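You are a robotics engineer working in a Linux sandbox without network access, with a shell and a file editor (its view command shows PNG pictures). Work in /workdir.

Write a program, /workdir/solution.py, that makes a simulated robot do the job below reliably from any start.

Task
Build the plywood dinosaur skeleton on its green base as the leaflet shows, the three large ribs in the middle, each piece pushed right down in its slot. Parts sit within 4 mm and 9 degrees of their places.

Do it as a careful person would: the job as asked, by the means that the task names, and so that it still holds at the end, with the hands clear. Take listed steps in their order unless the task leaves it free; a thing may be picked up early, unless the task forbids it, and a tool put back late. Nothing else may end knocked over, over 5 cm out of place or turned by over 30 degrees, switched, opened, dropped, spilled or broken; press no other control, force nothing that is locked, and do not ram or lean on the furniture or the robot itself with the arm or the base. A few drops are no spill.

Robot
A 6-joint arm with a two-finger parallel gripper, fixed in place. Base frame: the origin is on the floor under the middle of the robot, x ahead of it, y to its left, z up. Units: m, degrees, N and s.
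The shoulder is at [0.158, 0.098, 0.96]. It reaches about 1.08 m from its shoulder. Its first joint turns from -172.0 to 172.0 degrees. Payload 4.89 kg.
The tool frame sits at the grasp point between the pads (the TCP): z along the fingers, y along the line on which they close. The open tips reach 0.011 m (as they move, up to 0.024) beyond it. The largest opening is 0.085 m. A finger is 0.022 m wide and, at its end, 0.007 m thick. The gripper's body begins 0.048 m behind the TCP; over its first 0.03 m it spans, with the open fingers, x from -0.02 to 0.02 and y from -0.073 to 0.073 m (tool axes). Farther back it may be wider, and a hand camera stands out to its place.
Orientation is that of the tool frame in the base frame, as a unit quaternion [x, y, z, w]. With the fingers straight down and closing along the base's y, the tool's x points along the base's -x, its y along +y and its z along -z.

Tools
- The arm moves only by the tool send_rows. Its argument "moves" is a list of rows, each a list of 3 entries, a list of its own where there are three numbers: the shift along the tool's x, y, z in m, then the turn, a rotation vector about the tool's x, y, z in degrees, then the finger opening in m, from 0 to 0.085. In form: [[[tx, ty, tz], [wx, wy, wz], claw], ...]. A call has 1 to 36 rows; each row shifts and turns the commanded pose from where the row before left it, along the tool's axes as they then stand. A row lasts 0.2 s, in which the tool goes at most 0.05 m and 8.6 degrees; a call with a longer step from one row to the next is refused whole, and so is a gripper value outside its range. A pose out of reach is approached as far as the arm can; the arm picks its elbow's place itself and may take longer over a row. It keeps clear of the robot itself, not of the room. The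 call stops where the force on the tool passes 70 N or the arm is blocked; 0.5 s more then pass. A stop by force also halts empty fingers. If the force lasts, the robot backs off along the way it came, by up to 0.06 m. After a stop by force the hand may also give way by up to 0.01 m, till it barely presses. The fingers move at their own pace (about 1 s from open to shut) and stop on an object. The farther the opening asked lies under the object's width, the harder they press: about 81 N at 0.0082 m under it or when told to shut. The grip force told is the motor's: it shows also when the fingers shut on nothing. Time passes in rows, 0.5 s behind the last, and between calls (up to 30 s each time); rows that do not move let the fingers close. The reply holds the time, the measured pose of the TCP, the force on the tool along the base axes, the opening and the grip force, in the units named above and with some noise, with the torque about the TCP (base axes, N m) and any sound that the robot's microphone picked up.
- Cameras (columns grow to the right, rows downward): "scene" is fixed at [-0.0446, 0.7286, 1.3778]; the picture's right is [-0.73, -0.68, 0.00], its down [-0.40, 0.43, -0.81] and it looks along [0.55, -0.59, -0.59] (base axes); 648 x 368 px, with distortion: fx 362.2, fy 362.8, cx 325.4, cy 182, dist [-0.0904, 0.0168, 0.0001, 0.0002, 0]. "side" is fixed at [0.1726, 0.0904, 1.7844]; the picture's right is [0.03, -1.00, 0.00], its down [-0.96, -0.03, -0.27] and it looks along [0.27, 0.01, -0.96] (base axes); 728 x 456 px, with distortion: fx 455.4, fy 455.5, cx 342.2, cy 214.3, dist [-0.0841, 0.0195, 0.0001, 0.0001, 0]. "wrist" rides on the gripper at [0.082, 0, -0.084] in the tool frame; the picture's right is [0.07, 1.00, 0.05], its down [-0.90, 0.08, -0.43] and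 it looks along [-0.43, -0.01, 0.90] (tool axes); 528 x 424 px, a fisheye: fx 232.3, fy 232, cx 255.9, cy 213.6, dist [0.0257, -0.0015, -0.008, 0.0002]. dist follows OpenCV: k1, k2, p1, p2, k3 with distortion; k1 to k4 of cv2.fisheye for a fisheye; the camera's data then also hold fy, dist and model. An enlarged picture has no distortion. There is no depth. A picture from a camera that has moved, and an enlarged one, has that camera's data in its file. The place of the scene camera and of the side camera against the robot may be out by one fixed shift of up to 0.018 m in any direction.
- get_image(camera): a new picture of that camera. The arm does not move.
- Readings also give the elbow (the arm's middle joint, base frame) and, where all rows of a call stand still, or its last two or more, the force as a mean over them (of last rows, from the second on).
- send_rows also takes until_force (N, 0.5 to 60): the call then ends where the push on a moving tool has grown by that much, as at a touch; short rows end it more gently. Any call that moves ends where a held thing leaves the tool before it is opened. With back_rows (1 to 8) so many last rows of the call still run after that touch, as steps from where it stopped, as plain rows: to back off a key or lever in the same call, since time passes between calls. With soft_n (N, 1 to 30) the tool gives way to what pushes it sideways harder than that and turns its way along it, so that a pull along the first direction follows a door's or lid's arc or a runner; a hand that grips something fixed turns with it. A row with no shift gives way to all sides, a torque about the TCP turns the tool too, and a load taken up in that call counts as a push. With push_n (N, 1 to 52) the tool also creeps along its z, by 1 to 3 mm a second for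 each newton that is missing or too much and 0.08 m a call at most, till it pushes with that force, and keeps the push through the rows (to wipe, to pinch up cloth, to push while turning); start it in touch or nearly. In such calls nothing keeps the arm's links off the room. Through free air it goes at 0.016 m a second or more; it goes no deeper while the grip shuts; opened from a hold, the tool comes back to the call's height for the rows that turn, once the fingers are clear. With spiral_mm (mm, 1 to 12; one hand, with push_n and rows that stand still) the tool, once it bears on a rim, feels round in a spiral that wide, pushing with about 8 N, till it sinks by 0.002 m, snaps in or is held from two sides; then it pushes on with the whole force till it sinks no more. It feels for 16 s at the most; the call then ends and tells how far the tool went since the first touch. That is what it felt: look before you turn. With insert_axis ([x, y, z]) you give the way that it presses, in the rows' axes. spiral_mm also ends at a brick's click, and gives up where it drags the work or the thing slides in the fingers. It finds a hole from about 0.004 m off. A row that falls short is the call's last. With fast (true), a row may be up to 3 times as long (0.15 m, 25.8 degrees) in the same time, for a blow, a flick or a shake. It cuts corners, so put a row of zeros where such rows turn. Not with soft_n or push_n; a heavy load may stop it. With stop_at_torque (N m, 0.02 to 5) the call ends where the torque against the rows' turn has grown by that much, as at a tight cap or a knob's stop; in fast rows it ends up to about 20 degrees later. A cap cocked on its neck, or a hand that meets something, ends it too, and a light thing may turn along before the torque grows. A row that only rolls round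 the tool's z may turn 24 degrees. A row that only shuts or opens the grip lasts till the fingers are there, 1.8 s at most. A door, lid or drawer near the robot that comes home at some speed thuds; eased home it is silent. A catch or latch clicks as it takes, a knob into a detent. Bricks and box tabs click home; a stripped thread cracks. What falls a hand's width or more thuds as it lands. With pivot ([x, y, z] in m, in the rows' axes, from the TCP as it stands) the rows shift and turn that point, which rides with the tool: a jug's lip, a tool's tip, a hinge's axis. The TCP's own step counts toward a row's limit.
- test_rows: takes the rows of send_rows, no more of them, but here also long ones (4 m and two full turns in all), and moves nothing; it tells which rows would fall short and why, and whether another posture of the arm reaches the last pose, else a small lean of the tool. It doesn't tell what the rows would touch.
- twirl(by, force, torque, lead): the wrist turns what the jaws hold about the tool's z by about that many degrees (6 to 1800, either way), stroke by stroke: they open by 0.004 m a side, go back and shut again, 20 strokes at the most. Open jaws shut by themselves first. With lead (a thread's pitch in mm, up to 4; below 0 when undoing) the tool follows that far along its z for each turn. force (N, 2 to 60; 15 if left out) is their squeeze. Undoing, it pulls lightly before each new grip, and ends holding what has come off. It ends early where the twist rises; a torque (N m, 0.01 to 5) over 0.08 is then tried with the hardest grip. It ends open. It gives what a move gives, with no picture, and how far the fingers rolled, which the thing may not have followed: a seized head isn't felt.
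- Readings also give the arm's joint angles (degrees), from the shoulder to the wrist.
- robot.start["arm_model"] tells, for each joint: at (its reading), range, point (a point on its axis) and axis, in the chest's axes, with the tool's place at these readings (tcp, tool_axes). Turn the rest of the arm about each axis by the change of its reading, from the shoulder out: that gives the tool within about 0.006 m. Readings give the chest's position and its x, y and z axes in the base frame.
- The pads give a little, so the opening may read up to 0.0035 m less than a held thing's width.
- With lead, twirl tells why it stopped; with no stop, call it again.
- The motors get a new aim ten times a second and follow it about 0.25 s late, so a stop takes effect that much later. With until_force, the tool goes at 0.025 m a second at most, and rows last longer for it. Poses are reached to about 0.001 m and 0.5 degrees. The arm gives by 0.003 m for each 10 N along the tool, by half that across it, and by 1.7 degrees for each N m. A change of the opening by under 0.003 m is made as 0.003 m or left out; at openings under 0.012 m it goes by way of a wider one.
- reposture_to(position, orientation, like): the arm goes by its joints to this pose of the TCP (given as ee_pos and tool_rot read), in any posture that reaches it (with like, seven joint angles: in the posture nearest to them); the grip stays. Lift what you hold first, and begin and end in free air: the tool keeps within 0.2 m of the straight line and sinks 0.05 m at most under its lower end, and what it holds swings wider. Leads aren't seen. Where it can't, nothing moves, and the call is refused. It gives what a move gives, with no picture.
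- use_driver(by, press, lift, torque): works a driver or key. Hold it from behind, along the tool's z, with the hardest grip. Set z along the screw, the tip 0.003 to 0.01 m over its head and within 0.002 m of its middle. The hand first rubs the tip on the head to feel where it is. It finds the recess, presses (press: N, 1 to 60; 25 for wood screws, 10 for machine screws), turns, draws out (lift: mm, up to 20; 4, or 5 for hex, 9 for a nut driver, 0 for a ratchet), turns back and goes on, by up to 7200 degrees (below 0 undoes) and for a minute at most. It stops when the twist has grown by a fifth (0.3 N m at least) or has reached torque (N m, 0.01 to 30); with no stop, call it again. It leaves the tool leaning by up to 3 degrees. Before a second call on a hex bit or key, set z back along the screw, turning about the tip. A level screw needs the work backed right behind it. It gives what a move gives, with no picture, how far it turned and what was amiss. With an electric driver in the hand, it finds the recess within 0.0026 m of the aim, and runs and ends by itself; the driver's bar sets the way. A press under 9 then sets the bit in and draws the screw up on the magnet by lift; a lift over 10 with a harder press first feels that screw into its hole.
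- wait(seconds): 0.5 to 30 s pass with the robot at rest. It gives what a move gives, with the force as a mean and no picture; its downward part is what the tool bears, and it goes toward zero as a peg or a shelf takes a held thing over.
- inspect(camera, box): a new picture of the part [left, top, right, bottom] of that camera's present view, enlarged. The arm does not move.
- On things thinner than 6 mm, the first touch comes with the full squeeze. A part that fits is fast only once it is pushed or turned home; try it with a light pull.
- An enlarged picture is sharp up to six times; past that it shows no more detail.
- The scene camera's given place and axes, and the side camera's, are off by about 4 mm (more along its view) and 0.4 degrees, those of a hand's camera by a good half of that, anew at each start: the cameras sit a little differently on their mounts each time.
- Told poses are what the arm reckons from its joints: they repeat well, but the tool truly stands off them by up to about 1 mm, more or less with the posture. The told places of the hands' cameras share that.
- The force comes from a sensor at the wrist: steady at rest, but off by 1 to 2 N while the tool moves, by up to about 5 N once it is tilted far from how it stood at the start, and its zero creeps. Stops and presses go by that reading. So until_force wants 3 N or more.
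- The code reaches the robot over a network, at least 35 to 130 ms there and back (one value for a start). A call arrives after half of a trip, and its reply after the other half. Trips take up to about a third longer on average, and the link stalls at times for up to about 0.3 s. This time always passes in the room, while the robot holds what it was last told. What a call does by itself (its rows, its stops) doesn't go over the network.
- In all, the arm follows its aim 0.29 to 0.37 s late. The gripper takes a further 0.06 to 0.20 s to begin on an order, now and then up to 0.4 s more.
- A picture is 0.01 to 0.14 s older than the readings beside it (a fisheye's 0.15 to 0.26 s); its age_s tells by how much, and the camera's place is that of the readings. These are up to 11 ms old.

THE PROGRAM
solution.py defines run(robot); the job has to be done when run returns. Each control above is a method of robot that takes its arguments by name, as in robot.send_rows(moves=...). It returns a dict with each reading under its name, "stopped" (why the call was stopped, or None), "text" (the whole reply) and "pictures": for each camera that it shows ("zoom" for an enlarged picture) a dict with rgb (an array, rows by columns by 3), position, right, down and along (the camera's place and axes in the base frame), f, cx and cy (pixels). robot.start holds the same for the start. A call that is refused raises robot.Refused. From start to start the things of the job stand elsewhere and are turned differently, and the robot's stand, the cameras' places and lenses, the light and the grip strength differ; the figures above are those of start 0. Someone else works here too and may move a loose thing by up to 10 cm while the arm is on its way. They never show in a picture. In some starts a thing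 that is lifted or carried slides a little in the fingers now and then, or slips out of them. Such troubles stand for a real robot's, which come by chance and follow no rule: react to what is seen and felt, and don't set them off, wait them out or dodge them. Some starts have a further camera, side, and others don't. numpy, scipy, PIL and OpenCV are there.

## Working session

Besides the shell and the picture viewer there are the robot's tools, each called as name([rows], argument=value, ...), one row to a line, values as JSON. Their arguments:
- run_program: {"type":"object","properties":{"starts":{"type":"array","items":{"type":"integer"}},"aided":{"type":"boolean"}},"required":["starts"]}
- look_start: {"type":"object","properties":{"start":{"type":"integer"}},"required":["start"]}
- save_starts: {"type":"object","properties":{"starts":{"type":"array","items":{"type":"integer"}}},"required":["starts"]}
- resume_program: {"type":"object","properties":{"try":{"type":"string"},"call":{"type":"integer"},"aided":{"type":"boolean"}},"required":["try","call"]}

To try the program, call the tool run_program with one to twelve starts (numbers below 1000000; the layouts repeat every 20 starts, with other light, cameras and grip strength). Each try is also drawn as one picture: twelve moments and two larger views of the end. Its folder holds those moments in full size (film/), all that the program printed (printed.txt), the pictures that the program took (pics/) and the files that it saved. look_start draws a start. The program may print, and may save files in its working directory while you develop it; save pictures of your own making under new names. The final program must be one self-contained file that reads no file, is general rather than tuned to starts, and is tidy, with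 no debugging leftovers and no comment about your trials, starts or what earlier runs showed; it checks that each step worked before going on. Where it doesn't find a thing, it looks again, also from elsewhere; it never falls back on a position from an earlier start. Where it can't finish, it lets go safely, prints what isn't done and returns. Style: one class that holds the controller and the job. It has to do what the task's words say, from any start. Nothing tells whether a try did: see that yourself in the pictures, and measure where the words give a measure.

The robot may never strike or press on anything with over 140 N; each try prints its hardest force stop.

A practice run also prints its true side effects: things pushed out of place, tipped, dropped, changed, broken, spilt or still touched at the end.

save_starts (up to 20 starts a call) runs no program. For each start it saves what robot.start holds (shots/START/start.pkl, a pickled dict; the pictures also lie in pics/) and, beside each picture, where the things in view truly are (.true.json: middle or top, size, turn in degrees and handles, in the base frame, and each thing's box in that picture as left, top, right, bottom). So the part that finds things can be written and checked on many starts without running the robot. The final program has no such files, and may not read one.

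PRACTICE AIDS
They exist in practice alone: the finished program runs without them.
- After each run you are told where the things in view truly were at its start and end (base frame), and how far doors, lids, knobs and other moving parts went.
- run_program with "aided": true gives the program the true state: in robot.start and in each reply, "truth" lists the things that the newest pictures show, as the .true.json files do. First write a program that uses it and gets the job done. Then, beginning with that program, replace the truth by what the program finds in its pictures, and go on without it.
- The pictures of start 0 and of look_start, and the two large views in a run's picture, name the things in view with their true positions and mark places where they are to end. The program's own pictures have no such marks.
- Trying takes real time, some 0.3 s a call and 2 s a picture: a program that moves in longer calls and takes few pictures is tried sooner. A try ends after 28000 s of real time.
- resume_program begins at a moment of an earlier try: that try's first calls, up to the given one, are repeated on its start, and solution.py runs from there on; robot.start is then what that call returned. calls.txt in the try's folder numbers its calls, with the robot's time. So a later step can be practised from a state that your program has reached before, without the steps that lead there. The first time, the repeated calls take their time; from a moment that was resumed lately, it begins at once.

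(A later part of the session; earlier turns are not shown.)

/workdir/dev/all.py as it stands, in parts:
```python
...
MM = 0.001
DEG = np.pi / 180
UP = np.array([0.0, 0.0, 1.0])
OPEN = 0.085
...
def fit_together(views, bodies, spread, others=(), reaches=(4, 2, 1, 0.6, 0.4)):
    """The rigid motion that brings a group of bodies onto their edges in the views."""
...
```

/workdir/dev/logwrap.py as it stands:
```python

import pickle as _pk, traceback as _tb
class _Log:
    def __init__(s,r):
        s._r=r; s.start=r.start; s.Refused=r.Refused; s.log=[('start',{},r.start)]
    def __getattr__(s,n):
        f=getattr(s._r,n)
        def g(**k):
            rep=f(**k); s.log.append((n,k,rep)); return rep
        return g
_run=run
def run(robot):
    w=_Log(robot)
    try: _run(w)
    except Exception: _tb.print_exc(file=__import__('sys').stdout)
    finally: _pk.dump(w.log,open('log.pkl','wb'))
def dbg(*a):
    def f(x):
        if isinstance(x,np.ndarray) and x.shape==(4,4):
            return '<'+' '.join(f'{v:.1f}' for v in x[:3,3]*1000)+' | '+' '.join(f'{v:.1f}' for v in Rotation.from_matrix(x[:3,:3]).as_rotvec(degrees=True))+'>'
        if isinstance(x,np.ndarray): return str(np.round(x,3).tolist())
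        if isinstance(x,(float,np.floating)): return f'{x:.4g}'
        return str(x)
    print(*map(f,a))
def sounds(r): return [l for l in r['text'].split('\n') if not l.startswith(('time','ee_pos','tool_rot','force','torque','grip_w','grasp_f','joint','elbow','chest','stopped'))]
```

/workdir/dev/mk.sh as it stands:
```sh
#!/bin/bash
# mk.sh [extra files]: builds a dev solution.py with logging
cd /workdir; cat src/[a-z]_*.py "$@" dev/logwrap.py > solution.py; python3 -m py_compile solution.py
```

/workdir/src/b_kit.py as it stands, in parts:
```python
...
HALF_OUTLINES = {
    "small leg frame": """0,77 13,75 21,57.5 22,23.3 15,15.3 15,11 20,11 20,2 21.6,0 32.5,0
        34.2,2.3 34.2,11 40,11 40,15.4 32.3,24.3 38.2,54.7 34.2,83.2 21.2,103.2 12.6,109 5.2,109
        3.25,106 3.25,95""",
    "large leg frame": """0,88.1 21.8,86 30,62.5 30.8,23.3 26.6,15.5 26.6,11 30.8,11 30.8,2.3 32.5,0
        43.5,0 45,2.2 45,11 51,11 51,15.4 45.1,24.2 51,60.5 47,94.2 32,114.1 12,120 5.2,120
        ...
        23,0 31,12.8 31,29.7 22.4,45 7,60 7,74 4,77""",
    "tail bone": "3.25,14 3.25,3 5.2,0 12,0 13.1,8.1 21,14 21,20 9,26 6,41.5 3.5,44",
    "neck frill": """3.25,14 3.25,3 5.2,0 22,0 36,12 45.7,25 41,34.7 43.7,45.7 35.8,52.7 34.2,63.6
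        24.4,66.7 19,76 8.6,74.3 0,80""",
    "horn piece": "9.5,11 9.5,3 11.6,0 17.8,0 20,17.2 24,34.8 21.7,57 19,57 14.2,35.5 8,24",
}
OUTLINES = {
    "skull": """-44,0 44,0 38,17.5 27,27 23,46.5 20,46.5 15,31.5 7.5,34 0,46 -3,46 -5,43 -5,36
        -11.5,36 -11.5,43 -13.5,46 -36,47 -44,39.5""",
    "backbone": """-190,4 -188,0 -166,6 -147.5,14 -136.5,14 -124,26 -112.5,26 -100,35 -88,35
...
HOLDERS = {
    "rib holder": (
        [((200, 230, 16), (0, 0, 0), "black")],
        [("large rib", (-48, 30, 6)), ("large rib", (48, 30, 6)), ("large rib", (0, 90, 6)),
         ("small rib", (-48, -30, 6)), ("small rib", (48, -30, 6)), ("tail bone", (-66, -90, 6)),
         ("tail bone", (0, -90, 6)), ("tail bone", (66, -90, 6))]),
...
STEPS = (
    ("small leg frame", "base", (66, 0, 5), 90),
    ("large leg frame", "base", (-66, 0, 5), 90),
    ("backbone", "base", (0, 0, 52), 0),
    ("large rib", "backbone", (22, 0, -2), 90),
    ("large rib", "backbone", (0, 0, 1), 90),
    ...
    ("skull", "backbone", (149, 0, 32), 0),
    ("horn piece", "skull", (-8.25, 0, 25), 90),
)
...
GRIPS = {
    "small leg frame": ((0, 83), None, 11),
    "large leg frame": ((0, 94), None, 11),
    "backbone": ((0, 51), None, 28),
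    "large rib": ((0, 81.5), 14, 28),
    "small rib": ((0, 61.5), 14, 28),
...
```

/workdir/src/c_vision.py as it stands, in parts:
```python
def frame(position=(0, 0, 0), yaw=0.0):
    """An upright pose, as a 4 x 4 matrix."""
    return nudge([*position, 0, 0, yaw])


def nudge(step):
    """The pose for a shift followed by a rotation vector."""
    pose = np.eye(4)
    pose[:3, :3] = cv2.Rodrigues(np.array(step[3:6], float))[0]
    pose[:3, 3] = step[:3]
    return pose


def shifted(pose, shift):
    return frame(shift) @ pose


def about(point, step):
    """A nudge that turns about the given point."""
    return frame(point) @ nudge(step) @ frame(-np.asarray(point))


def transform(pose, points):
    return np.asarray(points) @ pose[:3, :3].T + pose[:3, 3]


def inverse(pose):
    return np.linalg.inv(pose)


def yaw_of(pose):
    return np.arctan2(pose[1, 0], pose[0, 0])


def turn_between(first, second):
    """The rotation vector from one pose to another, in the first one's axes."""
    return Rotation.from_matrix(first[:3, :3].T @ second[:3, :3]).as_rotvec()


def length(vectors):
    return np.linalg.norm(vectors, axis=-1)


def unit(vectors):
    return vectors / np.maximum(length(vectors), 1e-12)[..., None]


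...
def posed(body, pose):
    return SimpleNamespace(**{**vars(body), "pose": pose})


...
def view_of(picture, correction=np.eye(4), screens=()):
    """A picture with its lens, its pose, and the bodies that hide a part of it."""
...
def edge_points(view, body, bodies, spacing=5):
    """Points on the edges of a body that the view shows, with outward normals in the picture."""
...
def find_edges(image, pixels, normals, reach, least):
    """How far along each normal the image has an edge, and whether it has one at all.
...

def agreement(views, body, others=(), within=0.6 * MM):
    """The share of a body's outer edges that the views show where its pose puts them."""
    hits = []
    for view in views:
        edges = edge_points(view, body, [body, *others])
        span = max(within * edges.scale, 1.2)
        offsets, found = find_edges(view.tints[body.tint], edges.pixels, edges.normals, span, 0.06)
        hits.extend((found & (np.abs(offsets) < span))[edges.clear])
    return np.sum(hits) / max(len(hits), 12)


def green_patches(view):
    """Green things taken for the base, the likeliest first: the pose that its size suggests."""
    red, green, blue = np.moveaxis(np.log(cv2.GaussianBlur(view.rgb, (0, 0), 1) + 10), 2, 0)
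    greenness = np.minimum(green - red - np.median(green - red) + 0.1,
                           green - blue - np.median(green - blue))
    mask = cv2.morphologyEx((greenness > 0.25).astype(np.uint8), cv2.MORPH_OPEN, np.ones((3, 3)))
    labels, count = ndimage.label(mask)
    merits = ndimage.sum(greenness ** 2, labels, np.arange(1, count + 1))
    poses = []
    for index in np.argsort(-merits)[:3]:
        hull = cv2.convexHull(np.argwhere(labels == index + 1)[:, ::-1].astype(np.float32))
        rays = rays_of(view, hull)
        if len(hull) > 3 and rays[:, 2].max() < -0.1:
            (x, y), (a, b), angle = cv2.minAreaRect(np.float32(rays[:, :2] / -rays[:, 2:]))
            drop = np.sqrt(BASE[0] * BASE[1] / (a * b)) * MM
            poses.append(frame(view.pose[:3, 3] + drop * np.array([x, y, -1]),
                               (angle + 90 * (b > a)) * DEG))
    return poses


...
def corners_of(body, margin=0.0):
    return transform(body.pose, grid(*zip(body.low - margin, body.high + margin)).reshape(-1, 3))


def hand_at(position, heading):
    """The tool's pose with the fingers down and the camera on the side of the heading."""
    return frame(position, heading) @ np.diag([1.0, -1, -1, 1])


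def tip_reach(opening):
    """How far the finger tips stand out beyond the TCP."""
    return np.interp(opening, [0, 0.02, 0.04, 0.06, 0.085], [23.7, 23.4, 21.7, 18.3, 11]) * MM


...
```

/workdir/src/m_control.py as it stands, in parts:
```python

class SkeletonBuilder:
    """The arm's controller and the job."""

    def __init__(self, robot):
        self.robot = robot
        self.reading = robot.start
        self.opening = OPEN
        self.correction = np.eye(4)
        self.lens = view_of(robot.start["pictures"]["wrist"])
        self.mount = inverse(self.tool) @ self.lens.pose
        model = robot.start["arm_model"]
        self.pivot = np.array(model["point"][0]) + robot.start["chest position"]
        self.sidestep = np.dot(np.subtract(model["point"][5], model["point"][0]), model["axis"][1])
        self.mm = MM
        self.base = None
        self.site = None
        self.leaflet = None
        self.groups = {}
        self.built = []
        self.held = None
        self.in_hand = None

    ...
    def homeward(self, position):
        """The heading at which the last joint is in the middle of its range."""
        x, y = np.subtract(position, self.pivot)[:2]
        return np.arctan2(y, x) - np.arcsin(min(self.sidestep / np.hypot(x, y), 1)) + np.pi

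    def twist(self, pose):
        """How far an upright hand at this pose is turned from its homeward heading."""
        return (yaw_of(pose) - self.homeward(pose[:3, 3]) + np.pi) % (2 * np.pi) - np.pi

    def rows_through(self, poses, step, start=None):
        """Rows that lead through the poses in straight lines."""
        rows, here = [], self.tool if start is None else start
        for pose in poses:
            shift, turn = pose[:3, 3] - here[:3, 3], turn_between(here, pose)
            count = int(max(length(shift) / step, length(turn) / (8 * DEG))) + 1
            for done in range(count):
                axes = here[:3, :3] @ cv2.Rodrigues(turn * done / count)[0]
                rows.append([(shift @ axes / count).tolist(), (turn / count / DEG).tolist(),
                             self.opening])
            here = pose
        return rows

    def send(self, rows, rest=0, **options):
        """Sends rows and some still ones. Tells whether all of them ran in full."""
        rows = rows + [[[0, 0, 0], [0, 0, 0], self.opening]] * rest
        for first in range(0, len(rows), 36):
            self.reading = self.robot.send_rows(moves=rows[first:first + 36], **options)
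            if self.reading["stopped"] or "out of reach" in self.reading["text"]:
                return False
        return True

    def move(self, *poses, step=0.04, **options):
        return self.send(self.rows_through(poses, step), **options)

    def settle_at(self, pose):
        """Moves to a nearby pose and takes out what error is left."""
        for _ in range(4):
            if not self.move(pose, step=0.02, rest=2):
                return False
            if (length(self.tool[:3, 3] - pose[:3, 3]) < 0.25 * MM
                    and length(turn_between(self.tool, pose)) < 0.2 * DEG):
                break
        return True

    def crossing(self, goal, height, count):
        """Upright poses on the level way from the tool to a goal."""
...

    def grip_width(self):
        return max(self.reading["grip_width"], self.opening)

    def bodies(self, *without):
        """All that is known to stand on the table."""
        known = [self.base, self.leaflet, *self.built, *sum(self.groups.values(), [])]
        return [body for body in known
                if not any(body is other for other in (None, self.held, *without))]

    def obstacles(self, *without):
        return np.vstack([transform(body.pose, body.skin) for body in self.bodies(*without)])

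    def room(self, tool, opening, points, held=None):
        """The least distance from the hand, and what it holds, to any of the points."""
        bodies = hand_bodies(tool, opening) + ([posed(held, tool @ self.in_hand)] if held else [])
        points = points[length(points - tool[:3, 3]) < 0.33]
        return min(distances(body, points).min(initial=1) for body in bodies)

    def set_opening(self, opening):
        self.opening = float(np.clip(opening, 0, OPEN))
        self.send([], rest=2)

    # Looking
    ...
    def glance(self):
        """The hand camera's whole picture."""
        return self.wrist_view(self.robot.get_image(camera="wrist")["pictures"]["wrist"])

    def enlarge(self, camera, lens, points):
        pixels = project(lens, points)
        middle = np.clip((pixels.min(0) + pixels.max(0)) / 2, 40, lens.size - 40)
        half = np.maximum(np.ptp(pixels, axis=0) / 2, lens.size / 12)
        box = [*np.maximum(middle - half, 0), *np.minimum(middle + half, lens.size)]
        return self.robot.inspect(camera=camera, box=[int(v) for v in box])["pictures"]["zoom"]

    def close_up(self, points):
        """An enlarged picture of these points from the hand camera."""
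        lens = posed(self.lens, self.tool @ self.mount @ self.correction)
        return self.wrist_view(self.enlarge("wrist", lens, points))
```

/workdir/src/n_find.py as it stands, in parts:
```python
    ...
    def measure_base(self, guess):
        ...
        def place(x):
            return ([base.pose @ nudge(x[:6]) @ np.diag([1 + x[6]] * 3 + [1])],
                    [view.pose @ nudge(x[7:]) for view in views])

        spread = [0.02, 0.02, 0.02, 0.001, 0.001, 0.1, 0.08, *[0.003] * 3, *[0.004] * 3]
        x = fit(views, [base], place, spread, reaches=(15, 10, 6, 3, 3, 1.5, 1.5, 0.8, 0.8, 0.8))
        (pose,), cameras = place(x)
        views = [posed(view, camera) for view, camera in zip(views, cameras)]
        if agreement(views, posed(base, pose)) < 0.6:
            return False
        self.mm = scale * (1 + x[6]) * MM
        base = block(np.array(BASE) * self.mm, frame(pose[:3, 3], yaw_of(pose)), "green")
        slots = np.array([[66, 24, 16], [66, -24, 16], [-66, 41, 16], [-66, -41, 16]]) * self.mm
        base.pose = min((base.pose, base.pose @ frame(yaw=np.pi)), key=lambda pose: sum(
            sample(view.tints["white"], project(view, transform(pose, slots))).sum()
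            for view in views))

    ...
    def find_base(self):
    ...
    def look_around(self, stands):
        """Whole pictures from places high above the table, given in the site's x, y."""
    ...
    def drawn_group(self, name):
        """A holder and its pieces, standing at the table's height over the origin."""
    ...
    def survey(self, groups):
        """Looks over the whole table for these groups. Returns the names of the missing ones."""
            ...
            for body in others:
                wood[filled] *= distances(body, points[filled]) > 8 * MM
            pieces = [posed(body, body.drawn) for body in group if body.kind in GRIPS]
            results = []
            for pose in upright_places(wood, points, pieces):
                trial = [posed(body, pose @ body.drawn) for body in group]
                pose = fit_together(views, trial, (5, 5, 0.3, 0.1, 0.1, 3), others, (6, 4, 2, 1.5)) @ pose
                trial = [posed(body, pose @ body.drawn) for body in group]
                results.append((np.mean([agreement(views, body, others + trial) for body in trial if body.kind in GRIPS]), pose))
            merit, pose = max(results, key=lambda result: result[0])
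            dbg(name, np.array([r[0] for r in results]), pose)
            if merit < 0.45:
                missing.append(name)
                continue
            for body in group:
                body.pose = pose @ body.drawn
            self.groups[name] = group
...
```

```bash
cd /workdir && python3 - <<'E'
s=open('src/b_kit.py').read()
s=s.replace('''-44,0 44,0 38,17.5 27,27 23,46.5 20,46.5 15,31.5 7.5,34 0,46 -3,46 -5,43 -5,36
        -11.5,36 -11.5,43 -13.5,46 -36,47 -44,39.5''','''-44,0 44,0 38,17.2 27,27 23.1,46.2 20,46.2 15,31 6.2,34.3 -0.8,45.1 -4,45.4
        -5.75,43 -5.75,36 -12.25,36 -12.25,43 -14,45.8 -36,47 -44,40''')
s=s.replace('21.7,57 19,57 14.2,35.5 8,24','22,57 19,57 14,35.2 8,22').replace('(-8.25, 0, 25)','(-9, 0, 25)').replace('6,41.5 3.5,44','6,41.1 3.1,44')
open('src/b_kit.py','w').write(s)

s=open('src/c_vision.py').read()
a=s.index('def agreement('); b=s.index('def green_patches')
s=s[:a]+'''def agreement(views, bodies, others=(), within=0.8 * MM):
    """The share of the bodies' outer edges that the views show where the poses put them."""
    hits = []
    for view in views:
        for body in bodies:
            edges = edge_points(view, body, [*bodies, *others])
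            span = max(within * edges.scale, 1.2)
            offsets, found = find_edges(view.tints[body.tint], edges.pixels, edges.normals,
                                        span, 0.06)
            hits.extend((found & (np.abs(offsets) < span))[edges.clear])
    return np.sum(hits) / max(len(hits), 12)


'''+s[b:]
s=s.replace('''def tip_reach(''','''def lean_of(tool):
    """The rotation vector that tilts a hand with its fingers down into this pose."""
    return unit(np.cross(tool[:3, 2], UP)) * np.arccos(np.clip(-tool[2, 2], -1, 1))


def tip_reach(''')
open('src/c_vision.py','w').write(s)

s=open('src/n_find.py').read()
s=s.replace('agreement(views, posed(base, pose))','agreement(views, [posed(base, pose)])')
s=s.replace('np.mean([agreement(views, body, others + trial) for body in trial if body.kind in GRIPS])','agreement(views, trial[-len(pieces):], others + trial)')
open('src/n_find.py','w').write(s)

s=open('src/m_control.py').read()
a=s.index('    def twist('); b=s.index('    def grip_width')
s=s[:a]+'''    def twist(self, pose):
        """How far the hand at this pose is turned from its homeward heading."""
        heading = yaw_of(nudge([0, 0, 0, *-lean_of(pose)]) @ pose)
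        return (heading - self.homeward(pose[:3, 3]) + np.pi) % (2 * np.pi) - np.pi

    def rows_through(self, poses, step):
        """Rows that lead through the poses in straight lines."""
        rows, here = [], self.aim
        for pose in poses:
            shift, turn = pose[:3, 3] - here[:3, 3], turn_between(here, pose)
            count = int(max(length(shift) / step, length(turn) / (8 * DEG))) + 1
            for done in range(count):
                axes = here[:3, :3] @ cv2.Rodrigues(turn * done / count)[0]
                rows.append([(shift @ axes / count).tolist(), (turn / count / DEG).tolist(),
                             self.opening])
            here = pose
        return rows

    def move(self, *poses, step=0.04, rest=0, **options):
        """Moves through the poses, then rests for some rows. Tells whether it went all the way."""
        rows = self.rows_through(poses, step) + [[[0, 0, 0], [0, 0, 0], self.opening]] * rest
        for first in range(0, len(rows), 36):
            self.reading = self.robot.send_rows(moves=rows[first:first + 36], **options)
            arrived = not self.reading["stopped"] and "out of reach" not in self.reading["text"]
            if not arrived:
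                break
        # The next rows start from the commanded pose, which lies close to the measured one.
        tool = self.tool
        goal = poses[-1] if arrived else tool
        self.aim = (shifted(tool, np.clip((goal - tool)[:3, 3], -0.5 * MM, 0.5 * MM))
                    @ nudge([0, 0, 0, *np.clip(turn_between(tool, goal), -0.004, 0.004)]))
        if self.held and ("left the tool" in self.reading["text"]
                          or self.reading["grip_width"] < self.held.thickness / 2):
            raise Slipped
        return arrived

    def crossing(self, goal, height, count):
        """Poses on the way from the tool to a goal, no lower than a height."""
        ends = np.array([[*pose[:2, 3], max(pose[2, 3], height), *lean_of(pose), self.twist(pose)]
                         for pose in (self.aim, goal)])
        return [about(x[:3], [0, 0, 0, *x[3:6]]) @ hand_at(x[:3], self.homeward(x[:3]) + x[6])
                for x in np.linspace(*ends, count)]

    def travel(self, goal):
        """Goes up, across above all that stands on the table, and down to a pose."""
        height = goal[2, 3]
        if self.groups:
            points = self.obstacles()
            while any(self.room(pose, self.grip_width(), points, self.held) < 0.012
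                      for pose in self.crossing(goal, height, 16)):
                height += 0.01
        return self.move(*self.crossing(goal, height, 5), goal, rest=2)

'''+s[b:]
s=s.replace('''        self.send([], rest=2)
''','''        self.move(self.aim, rest=1)
''')
s=s.replace('''        self.opening = OPEN
        self.correction''','''        self.aim = self.tool
        self.opening = OPEN
        self.correction''')
s=s.replace('''class SkeletonBuilder:''','''class Slipped(Exception):
    pass


class SkeletonBuilder:''')
open('src/m_control.py','w').write(s)
E
cat > src/p_job.py <<'E'
    # Building

    def grips(self, piece):
        """The two poses of the tool on an upright piece, in the piece's axes, and its width."""
        (x, z), span, _ = GRIPS[piece.kind]
        width = span * self.mm if span else piece.thickness
        place = np.array([x, 0, z]) * self.mm + tip_reach(width) * UP
        return [hand_at(place, (turn + 90 * bool(span)) * DEG) for turn in (0, 180)], width

    def align(self, views, bodies, spread, reaches=(4, 2, 1, 0.6, 0.4)):
        others = self.bodies(*bodies)
        if self.held and not any(body is self.held for body in bodies):
            others.append(posed(self.held, self.tool @ self.in_hand))
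        motion = fit_together(views, bodies, spread, others, reaches)
        moved = [posed(body, motion @ body.pose) for body in bodies]
        merit = agreement(views, moved, others)
        dbg('   fit', bodies[0].kind, len(bodies), merit, inverse(bodies[0].pose) @ moved[0].pose)
        if merit < 0.5:
            return False
        for body in bodies:
            body.pose = motion @ body.pose
        return True

    def hover(self, tool, low):
        top = max(corners_of(body)[:, 2].max() for body in self.bodies(self.leaflet))
        return shifted(tool, max(top + 0.018 - low, 0.04) * UP)

    def tr(self, piece):
        r = self.robot.log[-1][2]
        c = transform(piece.pose, piece.middle)
        for t in r.get('truth') or []:
            if t['name'].endswith(piece.kind) and length(c - t['centre']) < 0.015:
                dbg('      truth', (t['centre'] - c) @ piece.pose[:3, :3] * 1000, t['tilt'], np.arccos(piece.pose[2, 2]) / DEG)

    def step(self, kind, host_kind, place, turn):
        dbg('STEP', kind, self.reading['time'], len(self.robot.log))
        host = next(body for body in [self.base, *self.built] if body.kind == host_kind)
        name, piece = next((name, body) for name, group in self.groups.items() for body in group if body.kind == kind)
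        grips, width = self.grips(piece)
        for _ in range(3):
            grip = min(grips, key=lambda g: abs(self.twist(piece.pose @ g)) - 1000 * min(0.004, self.room(piece.pose @ g, width + 0.014, self.obstacles(piece))))
            self.opening = width + 0.014
            self.travel(self.hover(piece.pose @ grip, (piece.pose @ grip)[2, 3] - 0.024))
            view = self.close_up(corners_of(piece, 0.04))
            self.tr(piece)
            if self.align([view], self.groups[name], (2, 2, 0.2, 0.1, 0.1, 1)) and self.align([view], [piece], (1, 1, 0.2, 1, 1, 1), (1, 0.6, 0.4)):
                break
            dbg('MOVED', name)
            dbg(self.survey({name: self.groups[name]}))
        self.move(shifted(piece.pose @ grip, (piece.high[2] - grip[2, 3] + 0.032) * UP))
        ok = self.move(piece.pose @ grip, step=0.005, until_force=6)
        self.set_opening(0)
        dbg('  shut', ok, self.reading['grip_width'], width, self.reading['grasp_force'], self.reading['force'], inverse(piece.pose @ grip) @ self.tool)
        self.groups[name] = [body for body in self.groups[name] if body is not piece]
        self.held, self.in_hand = piece, inverse(self.tool) @ piece.pose
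        self.move(shifted(self.aim, 0.03 * UP), step=0.01)
        seats = [frame(np.array(place) * self.mm, (turn + flip) * DEG) for flip in ((0, 180) if kind in HALF_OUTLINES else (0,))]
        seat = min(seats, key=lambda s: abs(self.twist(host.pose @ s @ grip)))
        depth = GRIPS[kind][2] * self.mm
        goal = lambda h: shifted(host.pose @ seat @ inverse(self.in_hand), h * UP)
        self.travel(self.hover(goal(0), (host.pose @ seat)[2, 3]))
        views = []
        for points, height in ((corners_of(self.base, 0.01), 0.01), (np.zeros((0, 3)), 0.003)):
            piece.pose = self.tool @ self.in_hand
            views.append(self.close_up(np.vstack([points, corners_of(piece, 0.015)])))
            self.tr(piece)
            self.align(views[-1:], [piece], (2, 2, 3, 2, 2, 2), (7, 4, 2, 1, 0.6, 0.4))
            self.tr(piece)
            if not GRIPS[kind][1]:
                self.enlarge('scene', view_of(self.robot.start['pictures']['scene']), np.vstack([corners_of(self.base, 0.02), corners_of(piece, 0.03)]))
            self.in_hand = inverse(self.tool) @ piece.pose
            views[-1].screens.append(posed(piece, piece.pose))
            if not self.align(views, [self.base, *self.built], (2, 2, 0.05, 0.01, 0.01, 1)):
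                dbg('BASE MOVED')
                self.glance()
                raise RuntimeError
            self.move(goal(depth + height), rest=2 * (height > 0.005))
        dbg('  at', inverse(goal(depth + height)) @ self.tool)
        over = 0.004 if abs(place[0]) < 70 and host_kind != 'skull' else 0.0015
        ok = self.move(goal(-over), step=0.004, until_force=5, rest=2)
        dbg('  in', ok, inverse(goal(0)) @ self.tool, self.reading['force'])
        self.held = None
        self.set_opening(width + 0.012)
        piece.pose = host.pose @ seat
        self.built.append(piece)
        up = self.hover(self.aim, self.aim[2, 3] - 0.024)
        aside = min((up @ frame([0, y * (not GRIPS[kind][1]), 0]) for y in (-0.09, 0.09)), key=lambda p: length(p[:3, 3] - self.pivot))
        self.move(up, aside, rest=2)
        view = self.close_up(corners_of(piece, 0.015))
        self.tr(piece)
        trial = posed(piece, piece.pose)
        self.align([view], [piece], (0.5, 0.5, 3, 2, 2, 1))
        piece.pose = trial.pose

    def build(self):
        self.find_base()
        dbg(self.survey({name: self.drawn_group(name) for name in HOLDERS}))
        for step in STEPS:
            try:
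                self.step(*step)
            except Slipped:
                dbg('SLIPPED', self.reading['time'], len(self.robot.log), self.tool, self.reading['stopped'], sounds(self.reading))
                self.held = None
                x, y, _ = transform(inverse(self.site), self.tool[:3, 3])
                self.look_around([(x - 0.05, y - 0.15), (x - 0.1, y), (x - 0.05, y + 0.15), (x, y)])
                dbg([t for t in self.robot.log[-1][2].get('truth') or [] if t['name'].endswith(step[0])])
                if 'rib' not in step[0] and step[0] not in ('tail bone', 'neck frill'):
                    return
        self.move(shifted(self.aim, 0.05 * UP))


def run(robot):
    SkeletonBuilder(robot).build()
E
dev/mk.sh; df -h /workdir | tail -1
```

```text
/dev/vda        252G  2.0G   80G   3% /
```

run_program(starts=[0,1,2], aided=true)

```text
start 0: the program ran to its end; ended at 84 s after 43 calls; force stops 0; side effects: dn fore was dropped, not set down; picture: runs/012_start0/film.png
truly, at the start (base frame, m): small leg frame middle [0.291, 0.475, 0.796], turned 118.0 degrees; large leg frame middle [0.341, 0.502, 0.801], turned 118.0 degrees; large rib middle [0.677, -0.018, 0.79], turned 130.0 degrees; large rib middle [0.736, -0.089, 0.79], turned 130.0 degrees; large rib middle [0.751, -0.017, 0.79], turned 130.0 degrees; small rib middle [0.633, -0.055, 0.78], turned 130.0 degrees; small rib middle [0.692, -0.125, 0.78], turned 130.0 degrees; tail bone middle [0.578, -0.078, 0.764], turned 130.0 degrees; tail bone middle [0.618, -0.127, 0.764], turned 130.0 degrees; tail bone middle [0.659, -0.175, 0.764], turned 130.0 degrees; neck frill middle [0.24, 0.448, 0.782], turned 118.0 degrees; horn piece middle [0.218, 0.368, 0.771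], turned 118.0 degrees; dinosaur skull middle [0.437, 0.553, 0.76], turned -90.0 degrees; dinosaur backbone middle [0.359, 0.172, 0.786], turned -53.0 degrees; rib holder middle [0.684, -0.072, 0.745], turned -50.0 degrees
truly, at the end (base frame, m): small leg frame middle [0.412, 0.392, 0.756], turned 79.0 degrees; large leg frame middle [0.341, 0.502, 0.801], turned 118.0 degrees; large rib middle [0.677, -0.018, 0.79], turned 130.0 degrees; large rib middle [0.736, -0.089, 0.79], turned 130.0 degrees; large rib middle [0.751, -0.017, 0.79], turned 130.0 degrees; small rib middle [0.633, -0.055, 0.78], turned 130.0 degrees; small rib middle [0.692, -0.125, 0.78], turned 130.0 degrees; tail bone middle [0.578, -0.078, 0.764], turned 130.0 degrees; tail bone middle [0.618, -0.127, 0.764], turned 130.0 degrees; tail bone middle [0.659, -0.175, 0.764], turned 130.0 degrees; neck frill middle [0.24, 0.448, 0.782], turned 118.0 degrees; horn piece middle [0.218, 0.368, 0.771], turned 118.0 degrees; dinosaur skull middle [0.437, 0.553, 0.76], turned -90.0 degrees; dinosaur backbone middle [0.359, 0.172, 0.786], turned -53.0 degrees; leg holder middle [0.266, 0.461, 0.745], turned -62.0 degrees; skeleton base middle [0.496, 0.245, 0.745], turned -48.0 degrees
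base <495.4 245.5 737.9 | 0.0 0.0 132.1> k 0.9526 corr <-0.9 1.2 8.5 | 0.0 -0.1 -0.1> zerr -7.149
leaflet 0.412 [0.701, 0.391, 0.87] <616.8 343.8 737.9 | 0.0 0.0 29.4>
rib holder [0.823, 0.329, 0.183, 0.128] <682.7 -71.9 -0.1 | -0.1 0.1 -50.2>
leg holder [0.859, 0.199, 0.248, 0.142] <264.6 460.8 0.1 | -0.1 0.0 -61.8>
backbone holder [0.877, 0.536, 0.443, 0.377] <357.5 173.5 0.0 | 0.0 0.0 127.3>
table [0.984, 0.698, 0.593, 0.661] <435.9 552.8 -0.1 | -0.0 -0.0 90.6>
[]
STEP small leg frame 48.5 29
      truth [0.161, 0.532, 0.406] 0 0.06408
   fit leg holder 5 0.9415 <0.2 0.0 0.2 | 0.1 -0.0 -0.0>
   fit small leg frame 1 0.9512 <-0.0 0.0 -0.0 | 0.0 -0.0 -0.0>
  shut True 0.0055 0.005715 79.2 [0.0, -0.2, 0.3] <-0.1 0.1 -0.6 | -0.3 -0.1 -0.0>
SLIPPED 72.5 36 <389.3 363.8 979.6 | -105.7 145.4 0.5> stopped in row 11: the held thing left the tool; the commanded pose is now the measured one ['heard: thud']
[{'name': 'small leg frame', 'centre': [0.412, 0.392, 0.756], 'size': [0.076, 0.006, 0.104], 'yaw': 79.0, 'tilt': 90, 'foot_top_z': [0.753, 0.759]}]

start 1: the program ran to its end; ended at 421 s after 249 calls; force stops 0; side effects: none; picture: runs/012_start1/film.png
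truly, at the start (base frame, m): small leg frame middle [0.195, 0.69, 0.792], turned 135.0 degrees; large leg frame middle [0.235, 0.73, 0.797], turned 135.0 degrees; large rib middle [0.639, 0.294, 0.786], turned 115.0 degrees; large rib middle [0.676, 0.213, 0.786], turned 115.0 degrees; large rib middle [0.708, 0.277, 0.786], turned 115.0 degrees; small rib middle [0.588, 0.271, 0.777], turned 115.0 degrees; small rib middle [0.626, 0.19, 0.777], turned 115.0 degrees; tail bone middle [0.531, 0.263, 0.762], turned 115.0 degrees; tail bone middle [0.556, 0.207, 0.762], turned 115.0 degrees; tail bone middle [0.582, 0.151, 0.762], turned 115.0 degrees; neck frill middle [0.156, 0.65, 0.779], turned 135.0 degrees; horn piece middle [0.158, 0.57, 0.768], turned 135.0 degrees; dinosaur skull middle [0.285, 0.853, 0.758], turned -60.0 degrees; dinosaur backbone middle [0.325, 0.374, 0.783], turned -53.0 degrees; leg holder middle [0.176, 0.67, 0.743], turned -45.0 degrees; backbone holder middle [0.324, 0.374, 0.774], turned -53.0 degrees
truly, at the end (base frame, m): small leg frame middle [0.404, 0.546, 0.791], turned 41.0 degrees; large leg frame middle [0.483, 0.453, 0.796], turned 41.0 degrees; large rib middle [0.43, 0.515, 0.827], turned -139.0 degrees; large rib middle [0.444, 0.5, 0.83], turned 41.0 degrees; large rib middle [0.457, 0.484, 0.831], turned 40.0 degrees; small rib middle [0.417, 0.531, 0.832], turned -139.0 degrees; small rib middle [0.47, 0.468, 0.839], turned 41.0 degrees; tail bone middle [0.501, 0.433, 0.837], turned 41.0 degrees; tail bone middle [0.515, 0.416, 0.827], turned 41.0 degrees; tail bone middle [0.529, 0.399, 0.816], turned 41.0 degrees; neck frill middle [0.388, 0.565, 0.845], turned 41.0 degrees; horn piece middle [0.359, 0.599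, 0.863], turned -140.0 degrees; dinosaur skull middle [0.353, 0.605, 0.835], turned -49.0 degrees; dinosaur backbone middle [0.444, 0.499, 0.82], turned -49.0 degrees; leaflet middle [0.531, 0.669, 0.865], turned -47.0 degrees; skeleton base middle [0.444, 0.499, 0.743], turned -49.0 degrees

      truth [-0.775, -0.093, 0.841] 0 0.07817
   fit leg holder 3 0.9651 <-0.5 -0.5 0.2 | 0.0 0.1 -0.0>
   fit neck frill 1 0.9405 <-0.2 -0.1 -0.0 | -0.1 0.2 0.1>
  shut True 0.0057 0.005563 88.3 [0.0, -0.2, 1.1] <-0.4 -0.2 -0.6 | -0.1 -0.2 0.1>
      truth [-0.093, 0.145, -0.282] 0 0.2668
   fit neck frill 1 1 <0.3 -0.0 -0.3 | -0.1 0.1 0.0>
      truth [-0.393, 0.138, 0.052] 0 0.3246
   fit base 12 0.9685 <0.3 0.2 0.0 | 0.0 0.0 -0.1>
      truth [0.02, 0.308, 0.354] 0 0.3246
   fit neck frill 1 0.9455 <0.6 0.2 1.4 | -0.0 -0.3 0.1>
      truth [-0.415, 0.07, -1.036] 0 0.4257
   fit base 12 0.9644 <-0.0 -0.1 0.1 | -0.0 -0.0 -0.0>
  at <-0.4 0.2 0.3 | -0.1 -0.1 0.2>
  in False <-0.3 0.2 -0.8 | -0.1 -0.1 0.2> [-0.5, 0.5, 2.2]
      truth [-0.641, -0.354, -0.438] 0 0.02317
   fit neck frill 1 0.99 <-0.2 -0.3 -0.2 | -0.1 0.0 -0.1>
STEP skull 367 217
      truth [0.921, -0.673, 0.632] 0 0.002453
   fit skull 1 1 <0.3 -0.4 0.0 | 0.0 -0.0 1.1>
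   fit skull 1 1 <0.0 0.0 0.0 | 0.0 -0.1 0.0>
  shut True 0.0172 0.01715 90.8 [-0.3, -0.5, 1.1] <-0.0 0.2 0.7 | 0.0 0.1 0.2>
      truth [0.03, 0.009, 0.573] 0 0.2299
   fit skull 1 1 <0.2 -0.3 0.2 | -0.5 0.2 -0.3>
      truth [-0.299, 0.12, 0.368] 0 0.3321
   fit base 13 0.9722 <0.3 -0.3 0.0 | -0.0 -0.0 -0.1>
      truth [-0.693, 0.274, 0.574] 0 0.1815
   fit skull 1 1 <-0.5 0.0 -0.1 | -0.0 0.1 0.0>
      truth [-0.213, 0.219, 0.693] 0 0.1066
   fit base 13 0.9736 <-0.1 -0.0 -0.1 | -0.0 0.0 -0.0>
  at <0.1 0.8 -0.1 | -0.1 0.0 -0.2>
  in True <-0.0 0.0 0.5 | -0.0 0.1 -0.2> [-0.9, -0.2, 2.5]
      truth [0.459, 0.46, -0.672] 0 0.02205
   fit skull 1 1 <0.6 0.6 -0.4 | 0.0 0.1 0.4>
STEP horn piece 392.8 234
      truth [0.407, -0.296, 0.337] 0 0.1198
   fit leg holder 2 0.8458 <0.6 0.2 0.1 | 0.0 -0.1 -0.1>
   fit horn piece 1 0.9821 <-0.1 -0.1 0.0 | -0.1 0.0 0.1>
  shut True 0.0445 0.0445 86.6 [-0.2, 0.2, 0.5] <-0.4 -0.5 -0.2 | 0.1 -0.1 -0.1>
      truth [0.891, -0.613, -0.115] 0 0.2933
   fit horn piece 1 0.8219 <0.6 -0.4 -0.0 | 0.0 0.0 0.2>
      truth [0.287, -0.225, -0.076] 0 0.3139
   fit base 14 0.9759 <0.2 0.4 -0.0 | 0.0 -0.0 0.2>
      truth [-0.071, 0.453, -0.275] 0 0.1454
   fit horn piece 1 0.958 <-0.2 0.0 0.0 | -0.0 -0.1 -0.1>
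      truth [0.18, 0.437, -0.277] 0 0.1666
   fit base 14 0.9582 <-0.0 -0.0 -0.0 | 0.0 -0.0 -0.1>
  at <0.2 -0.4 0.5 | 0.1 -0.1 0.0>
  in True <0.0 -0.4 1.5 | 0.1 -0.1 0.0> [0.4, 0.5, 1.9]
      truth [0.659, 0.181, -0.466] 0 0.02419
   fit horn piece 1 0.9948 <0.6 -0.0 0.1 | -0.1 -0.0 -0.1>

start 2: the program ran to its end; ended at 410 s after 249 calls; force stops 0; side effects: none; picture: runs/012_start2/film.png
truly, at the start (base frame, m): small leg frame middle [0.257, 0.614, 0.795], turned 135.0 degrees; large leg frame middle [0.297, 0.654, 0.8], turned 135.0 degrees; large rib middle [0.647, 0.156, 0.789], turned 118.0 degrees; large rib middle [0.689, 0.076, 0.789], turned 118.0 degrees; large rib middle [0.718, 0.142, 0.789], turned 118.0 degrees; small rib middle [0.597, 0.13, 0.78], turned 118.0 degrees; small rib middle [0.639, 0.049, 0.78], turned 118.0 degrees; tail bone middle [0.539, 0.118, 0.764], turned 118.0 degrees; tail bone middle [0.568, 0.063, 0.764], turned 118.0 degrees; tail bone middle [0.597, 0.008, 0.764], turned 118.0 degrees; neck frill middle [0.217, 0.574, 0.781], turned 135.0 degrees; horn piece middle [0.218, 0.493, 0.77], turned 135.0 degrees; dinosaur skull middle [0.092, 0.523, 0.76], turned 134.0 degrees; dinosaur backbone middle [0.347, 0.246, 0.786], turned -61.0 degrees; skeleton base middle [0.439, 0.359, 0.745], turned -67.0 degrees; leaflet middle [0.621, 0.518, 0.879], turned -52.0 degrees
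truly, at the end (base frame, m): small leg frame middle [0.414, 0.416, 0.794], turned 23.0 degrees; large leg frame middle [0.463, 0.301, 0.799], turned 23.0 degrees; large rib middle [0.43, 0.378, 0.831], turned -157.0 degrees; large rib middle [0.439, 0.359, 0.834], turned -157.0 degrees; large rib middle [0.447, 0.34, 0.835], turned -157.0 degrees; small rib middle [0.422, 0.397, 0.835], turned -157.0 degrees; small rib middle [0.455, 0.32, 0.843], turned -157.0 degrees; tail bone middle [0.474, 0.277, 0.841], turned 23.0 degrees; tail bone middle [0.483, 0.256, 0.831], turned 23.0 degrees; tail bone middle [0.491, 0.235, 0.819], turned 23.0 degrees; neck frill middle [0.404, 0.439, 0.849], turned 24.0 degrees; horn piece middle [0.386, 0.481, 0.867], turned -157.0 degrees; dinosaur skull middle [0.383, 0.489, 0.839], turned -67.0 degrees; dinosaur backbone middle [0.439, 0.358, 0.824], turned -67.0 degrees; skeleton base middle [0.439, 0.359, 0.745], turned -67.0 degrees; leaflet middle [0.621, 0.518, 0.879], turned -52.0 degrees
frill 322.2 200
      truth [0.546, -0.021, -0.128] 0 0.1031
   fit leg holder 3 0.9736 <-0.2 -0.4 0.1 | 0.0 0.0 0.1>
   fit neck frill 1 0.9589 <-0.2 -0.0 0.0 | -0.1 0.1 0.1>
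  shut True 0.0057 0.005644 57 [0.0, 0.3, 1.4] <-0.1 -0.1 0.7 | 0.2 0.2 0.2>
      truth [-0.389, 1.134, 0.279] 0 0.2489
   fit neck frill 1 0.9437 <-0.3 0.3 -1.3 | 0.1 0.1 -0.0>
      truth [-0.094, 0.908, 1.601] 0 0.2429
   fit base 12 0.9257 <1.6 0.9 -0.0 | 0.0 -0.0 -0.1>
      truth [-0.021, 0.751, 1.402] 0 0.1642
   fit neck frill 1 0.9615 <0.3 0.9 0.8 | 0.4 -0.1 -0.7>
      truth [-0.276, 0.117, 0.647] 0 0.2804
   fit base 12 0.8102 <-0.7 -0.5 0.0 | -0.0 -0.0 0.1>
  at <0.8 0.1 -0.6 | -0.1 -0.4 0.1>
  in True <0.2 0.4 0.8 | 0.0 -0.4 0.1> [0.1, 1.1, 3.6]
      truth [-0.471, 0.544, -0.103] 0 0.02287
   fit neck frill 1 1 <-0.2 0.2 -0.5 | -0.0 0.0 0.4>
STEP skull 351.9 217
      truth [-0.47, -0.113, 0.011] 0 0.003274
   fit skull 1 1 <-0.6 -0.7 0.1 | -0.0 -0.0 -0.4>
   fit skull 1 1 <0.1 -0.1 0.0 | -0.1 -0.1 0.0>
  shut True 0.0172 0.0174 58.9 [0.2, 0.1, 1.2] <-0.4 -0.3 -0.1 | 0.2 0.1 -0.2>
      truth [-0.205, 0.544, 0.27] 0 0.4768
   fit skull 1 0.8155 <-0.3 0.2 0.0 | 0.1 0.2 0.2>
      truth [0.036, 0.331, 0.251] 0 0.4601
   fit base 13 0.9048 <0.1 -0.7 0.0 | -0.0 0.0 -0.1>
      truth [-0.458, -0.015, 0.527] 0 0.1791
   fit skull 1 1 <0.0 0.5 0.1 | 0.1 0.0 -0.1>
      truth [-0.479, -0.472, 0.435] 0 0.161
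   fit base 13 0.8974 <0.1 0.2 0.0 | -0.0 -0.0 -0.1>
  at <-0.1 -0.0 0.3 | 0.1 0.1 0.1>
  in True <0.6 0.4 0.6 | -0.0 -0.2 0.1> [0.1, 0.6, 4.1]
      truth [0.874, -0.901, -0.255] 0 0.02205
   fit skull 1 1 <1.0 0.0 -0.1 | -0.0 0.1 0.0>
STEP horn piece 381.7 234
      truth [0.511, 0.457, -0.515] 0 0.08639
   fit leg holder 2 0.9681 <0.3 0.1 0.0 | 0.1 -0.0 -0.1>
   fit horn piece 1 0.9545 <-0.0 -0.2 0.0 | -0.2 0.1 0.1>
  shut True 0.0452 0.04515 57.4 [0.8, -0.4, 1.4] <0.4 -0.2 -0.3 | -0.2 0.1 0.1>
      truth [0.552, -1.224, -0.243] 0 0.3516
   fit horn piece 1 0.88 <0.3 -0.4 -0.7 | -0.1 0.1 -0.1>
      truth [0.161, -0.835, 0.446] 0 0.2172
   fit base 14 0.9572 <0.2 0.3 0.0 | 0.0 0.0 -0.2>
      truth [-0.241, -0.182, 0.547] 0 0.04206
   fit horn piece 1 0.993 <-0.1 -0.0 0.1 | 0.1 -0.1 0.0>
      truth [-0.146, -0.094, 0.449] 0 0.1088
   fit base 14 0.9613 <0.0 -0.0 0.0 | 0.0 -0.0 -0.1>
  at <0.4 0.3 0.3 | 0.0 -0.1 0.1>
  in True <-0.1 -0.0 1.5 | 0.0 -0.1 0.1> [0.9, 1.3, 1.2]
      truth [0.104, 0.55, -0.496] 0 0.02319
   fit horn piece 1 1 <0.1 0.2 -0.1 | -0.3 -0.0 -0.0>
```

```bash
cd /workdir && sed -i "s/    print(\*map(f,a))/    print(*map(f,a),file=open('dbg.txt','a'))/" dev/logwrap.py && dev/mk.sh && for s in 1 2; do echo start $s; grep -E "^  in |MOVED|SLIP" runs/012_start$s/printed.txt; done
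```

```text
start 1
  in False <-0.1 -0.5 -0.5 | -0.1 -0.1 0.1> [-0.4, 0.7, 0.5]
  in False <-0.3 0.5 -0.6 | 0.0 -0.2 0.1> [-0.2, 0.1, 0.7]
  in False <0.3 0.4 -0.5 | 0.0 -0.0 0.1> [0.3, 0.3, 1.3]
  in False <-0.3 -0.1 -0.3 | -0.1 -0.2 -0.0> [-0.7, 0.5, 1.2]
  in False <-0.1 0.0 -0.8 | 0.1 -0.2 -0.2> [-0.1, 0.6, 1.6]
  in False <-0.3 0.6 -0.4 | 0.1 -0.0 0.1> [-0.3, 0.4, 2.1]
  in False <0.2 -0.5 -0.2 | 0.1 -0.0 0.1> [-0.4, 0.4, 1.0]
  in False <0.3 -0.2 -0.6 | -0.2 0.0 -0.1> [-0.2, 0.3, 2.1]
  in True <-0.2 0.2 0.7 | -0.1 -0.1 -0.1> [-0.2, 0.2, 3.1]
  in True <0.2 0.2 1.0 | -0.1 0.2 -0.2> [0.2, 0.6, 1.6]
  in True <-0.1 0.2 1.2 | -0.3 -0.1 0.2> [-0.5, -0.3, 1.1]
  in False <-0.3 0.2 -0.8 | -0.1 -0.1 0.2> [-0.5, 0.5, 2.2]
  in True <-0.0 0.0 0.5 | -0.0 0.1 -0.2> [-0.9, -0.2, 2.5]
  in True <0.0 -0.4 1.5 | 0.1 -0.1 0.0> [0.4, 0.5, 1.9]
start 2
  in False <-0.1 0.2 0.5 | -0.0 -0.2 -0.1> [0.8, -0.2, 1.3]
  in False <0.1 -0.2 -0.0 | -0.1 0.0 0.3> [-0.2, 0.6, 2.4]
  in False <-0.3 -0.3 -0.4 | -0.1 0.0 0.1> [1.1, 0.5, 1.3]
  in False <-0.2 -0.4 -0.2 | 0.2 0.1 -0.2> [0.0, -0.3, 1.5]
  in False <0.1 -0.1 -0.2 | 0.2 0.2 -0.3> [1.2, -0.2, 1.4]
  in False <0.3 -0.1 -0.3 | 0.1 -0.1 0.2> [0.5, -0.5, 1.0]
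  in False <-0.1 0.0 0.6 | -0.1 0.0 -0.1> [0.4, -0.1, 1.4]
  in False <0.1 -0.3 0.0 | 0.1 0.2 0.3> [0.9, 0.1, 1.5]
  in True <0.1 0.5 1.1 | -0.1 -0.2 0.3> [0.5, -0.4, 3.8]
  in True <0.1 0.0 1.7 | -0.0 -0.3 0.2> [-0.1, 0.4, 1.7]
  in True <-0.1 -0.2 1.6 | -0.1 0.0 -0.2> [0.1, 0.3, 1.1]
  in True <0.2 0.4 0.8 | 0.0 -0.4 0.1> [0.1, 1.1, 3.6]
  in True <0.6 0.4 0.6 | -0.0 -0.2 0.1> [0.1, 0.6, 4.1]
  in True <-0.1 -0.0 1.5 | 0.0 -0.1 0.1> [0.9, 1.3, 1.2]
```

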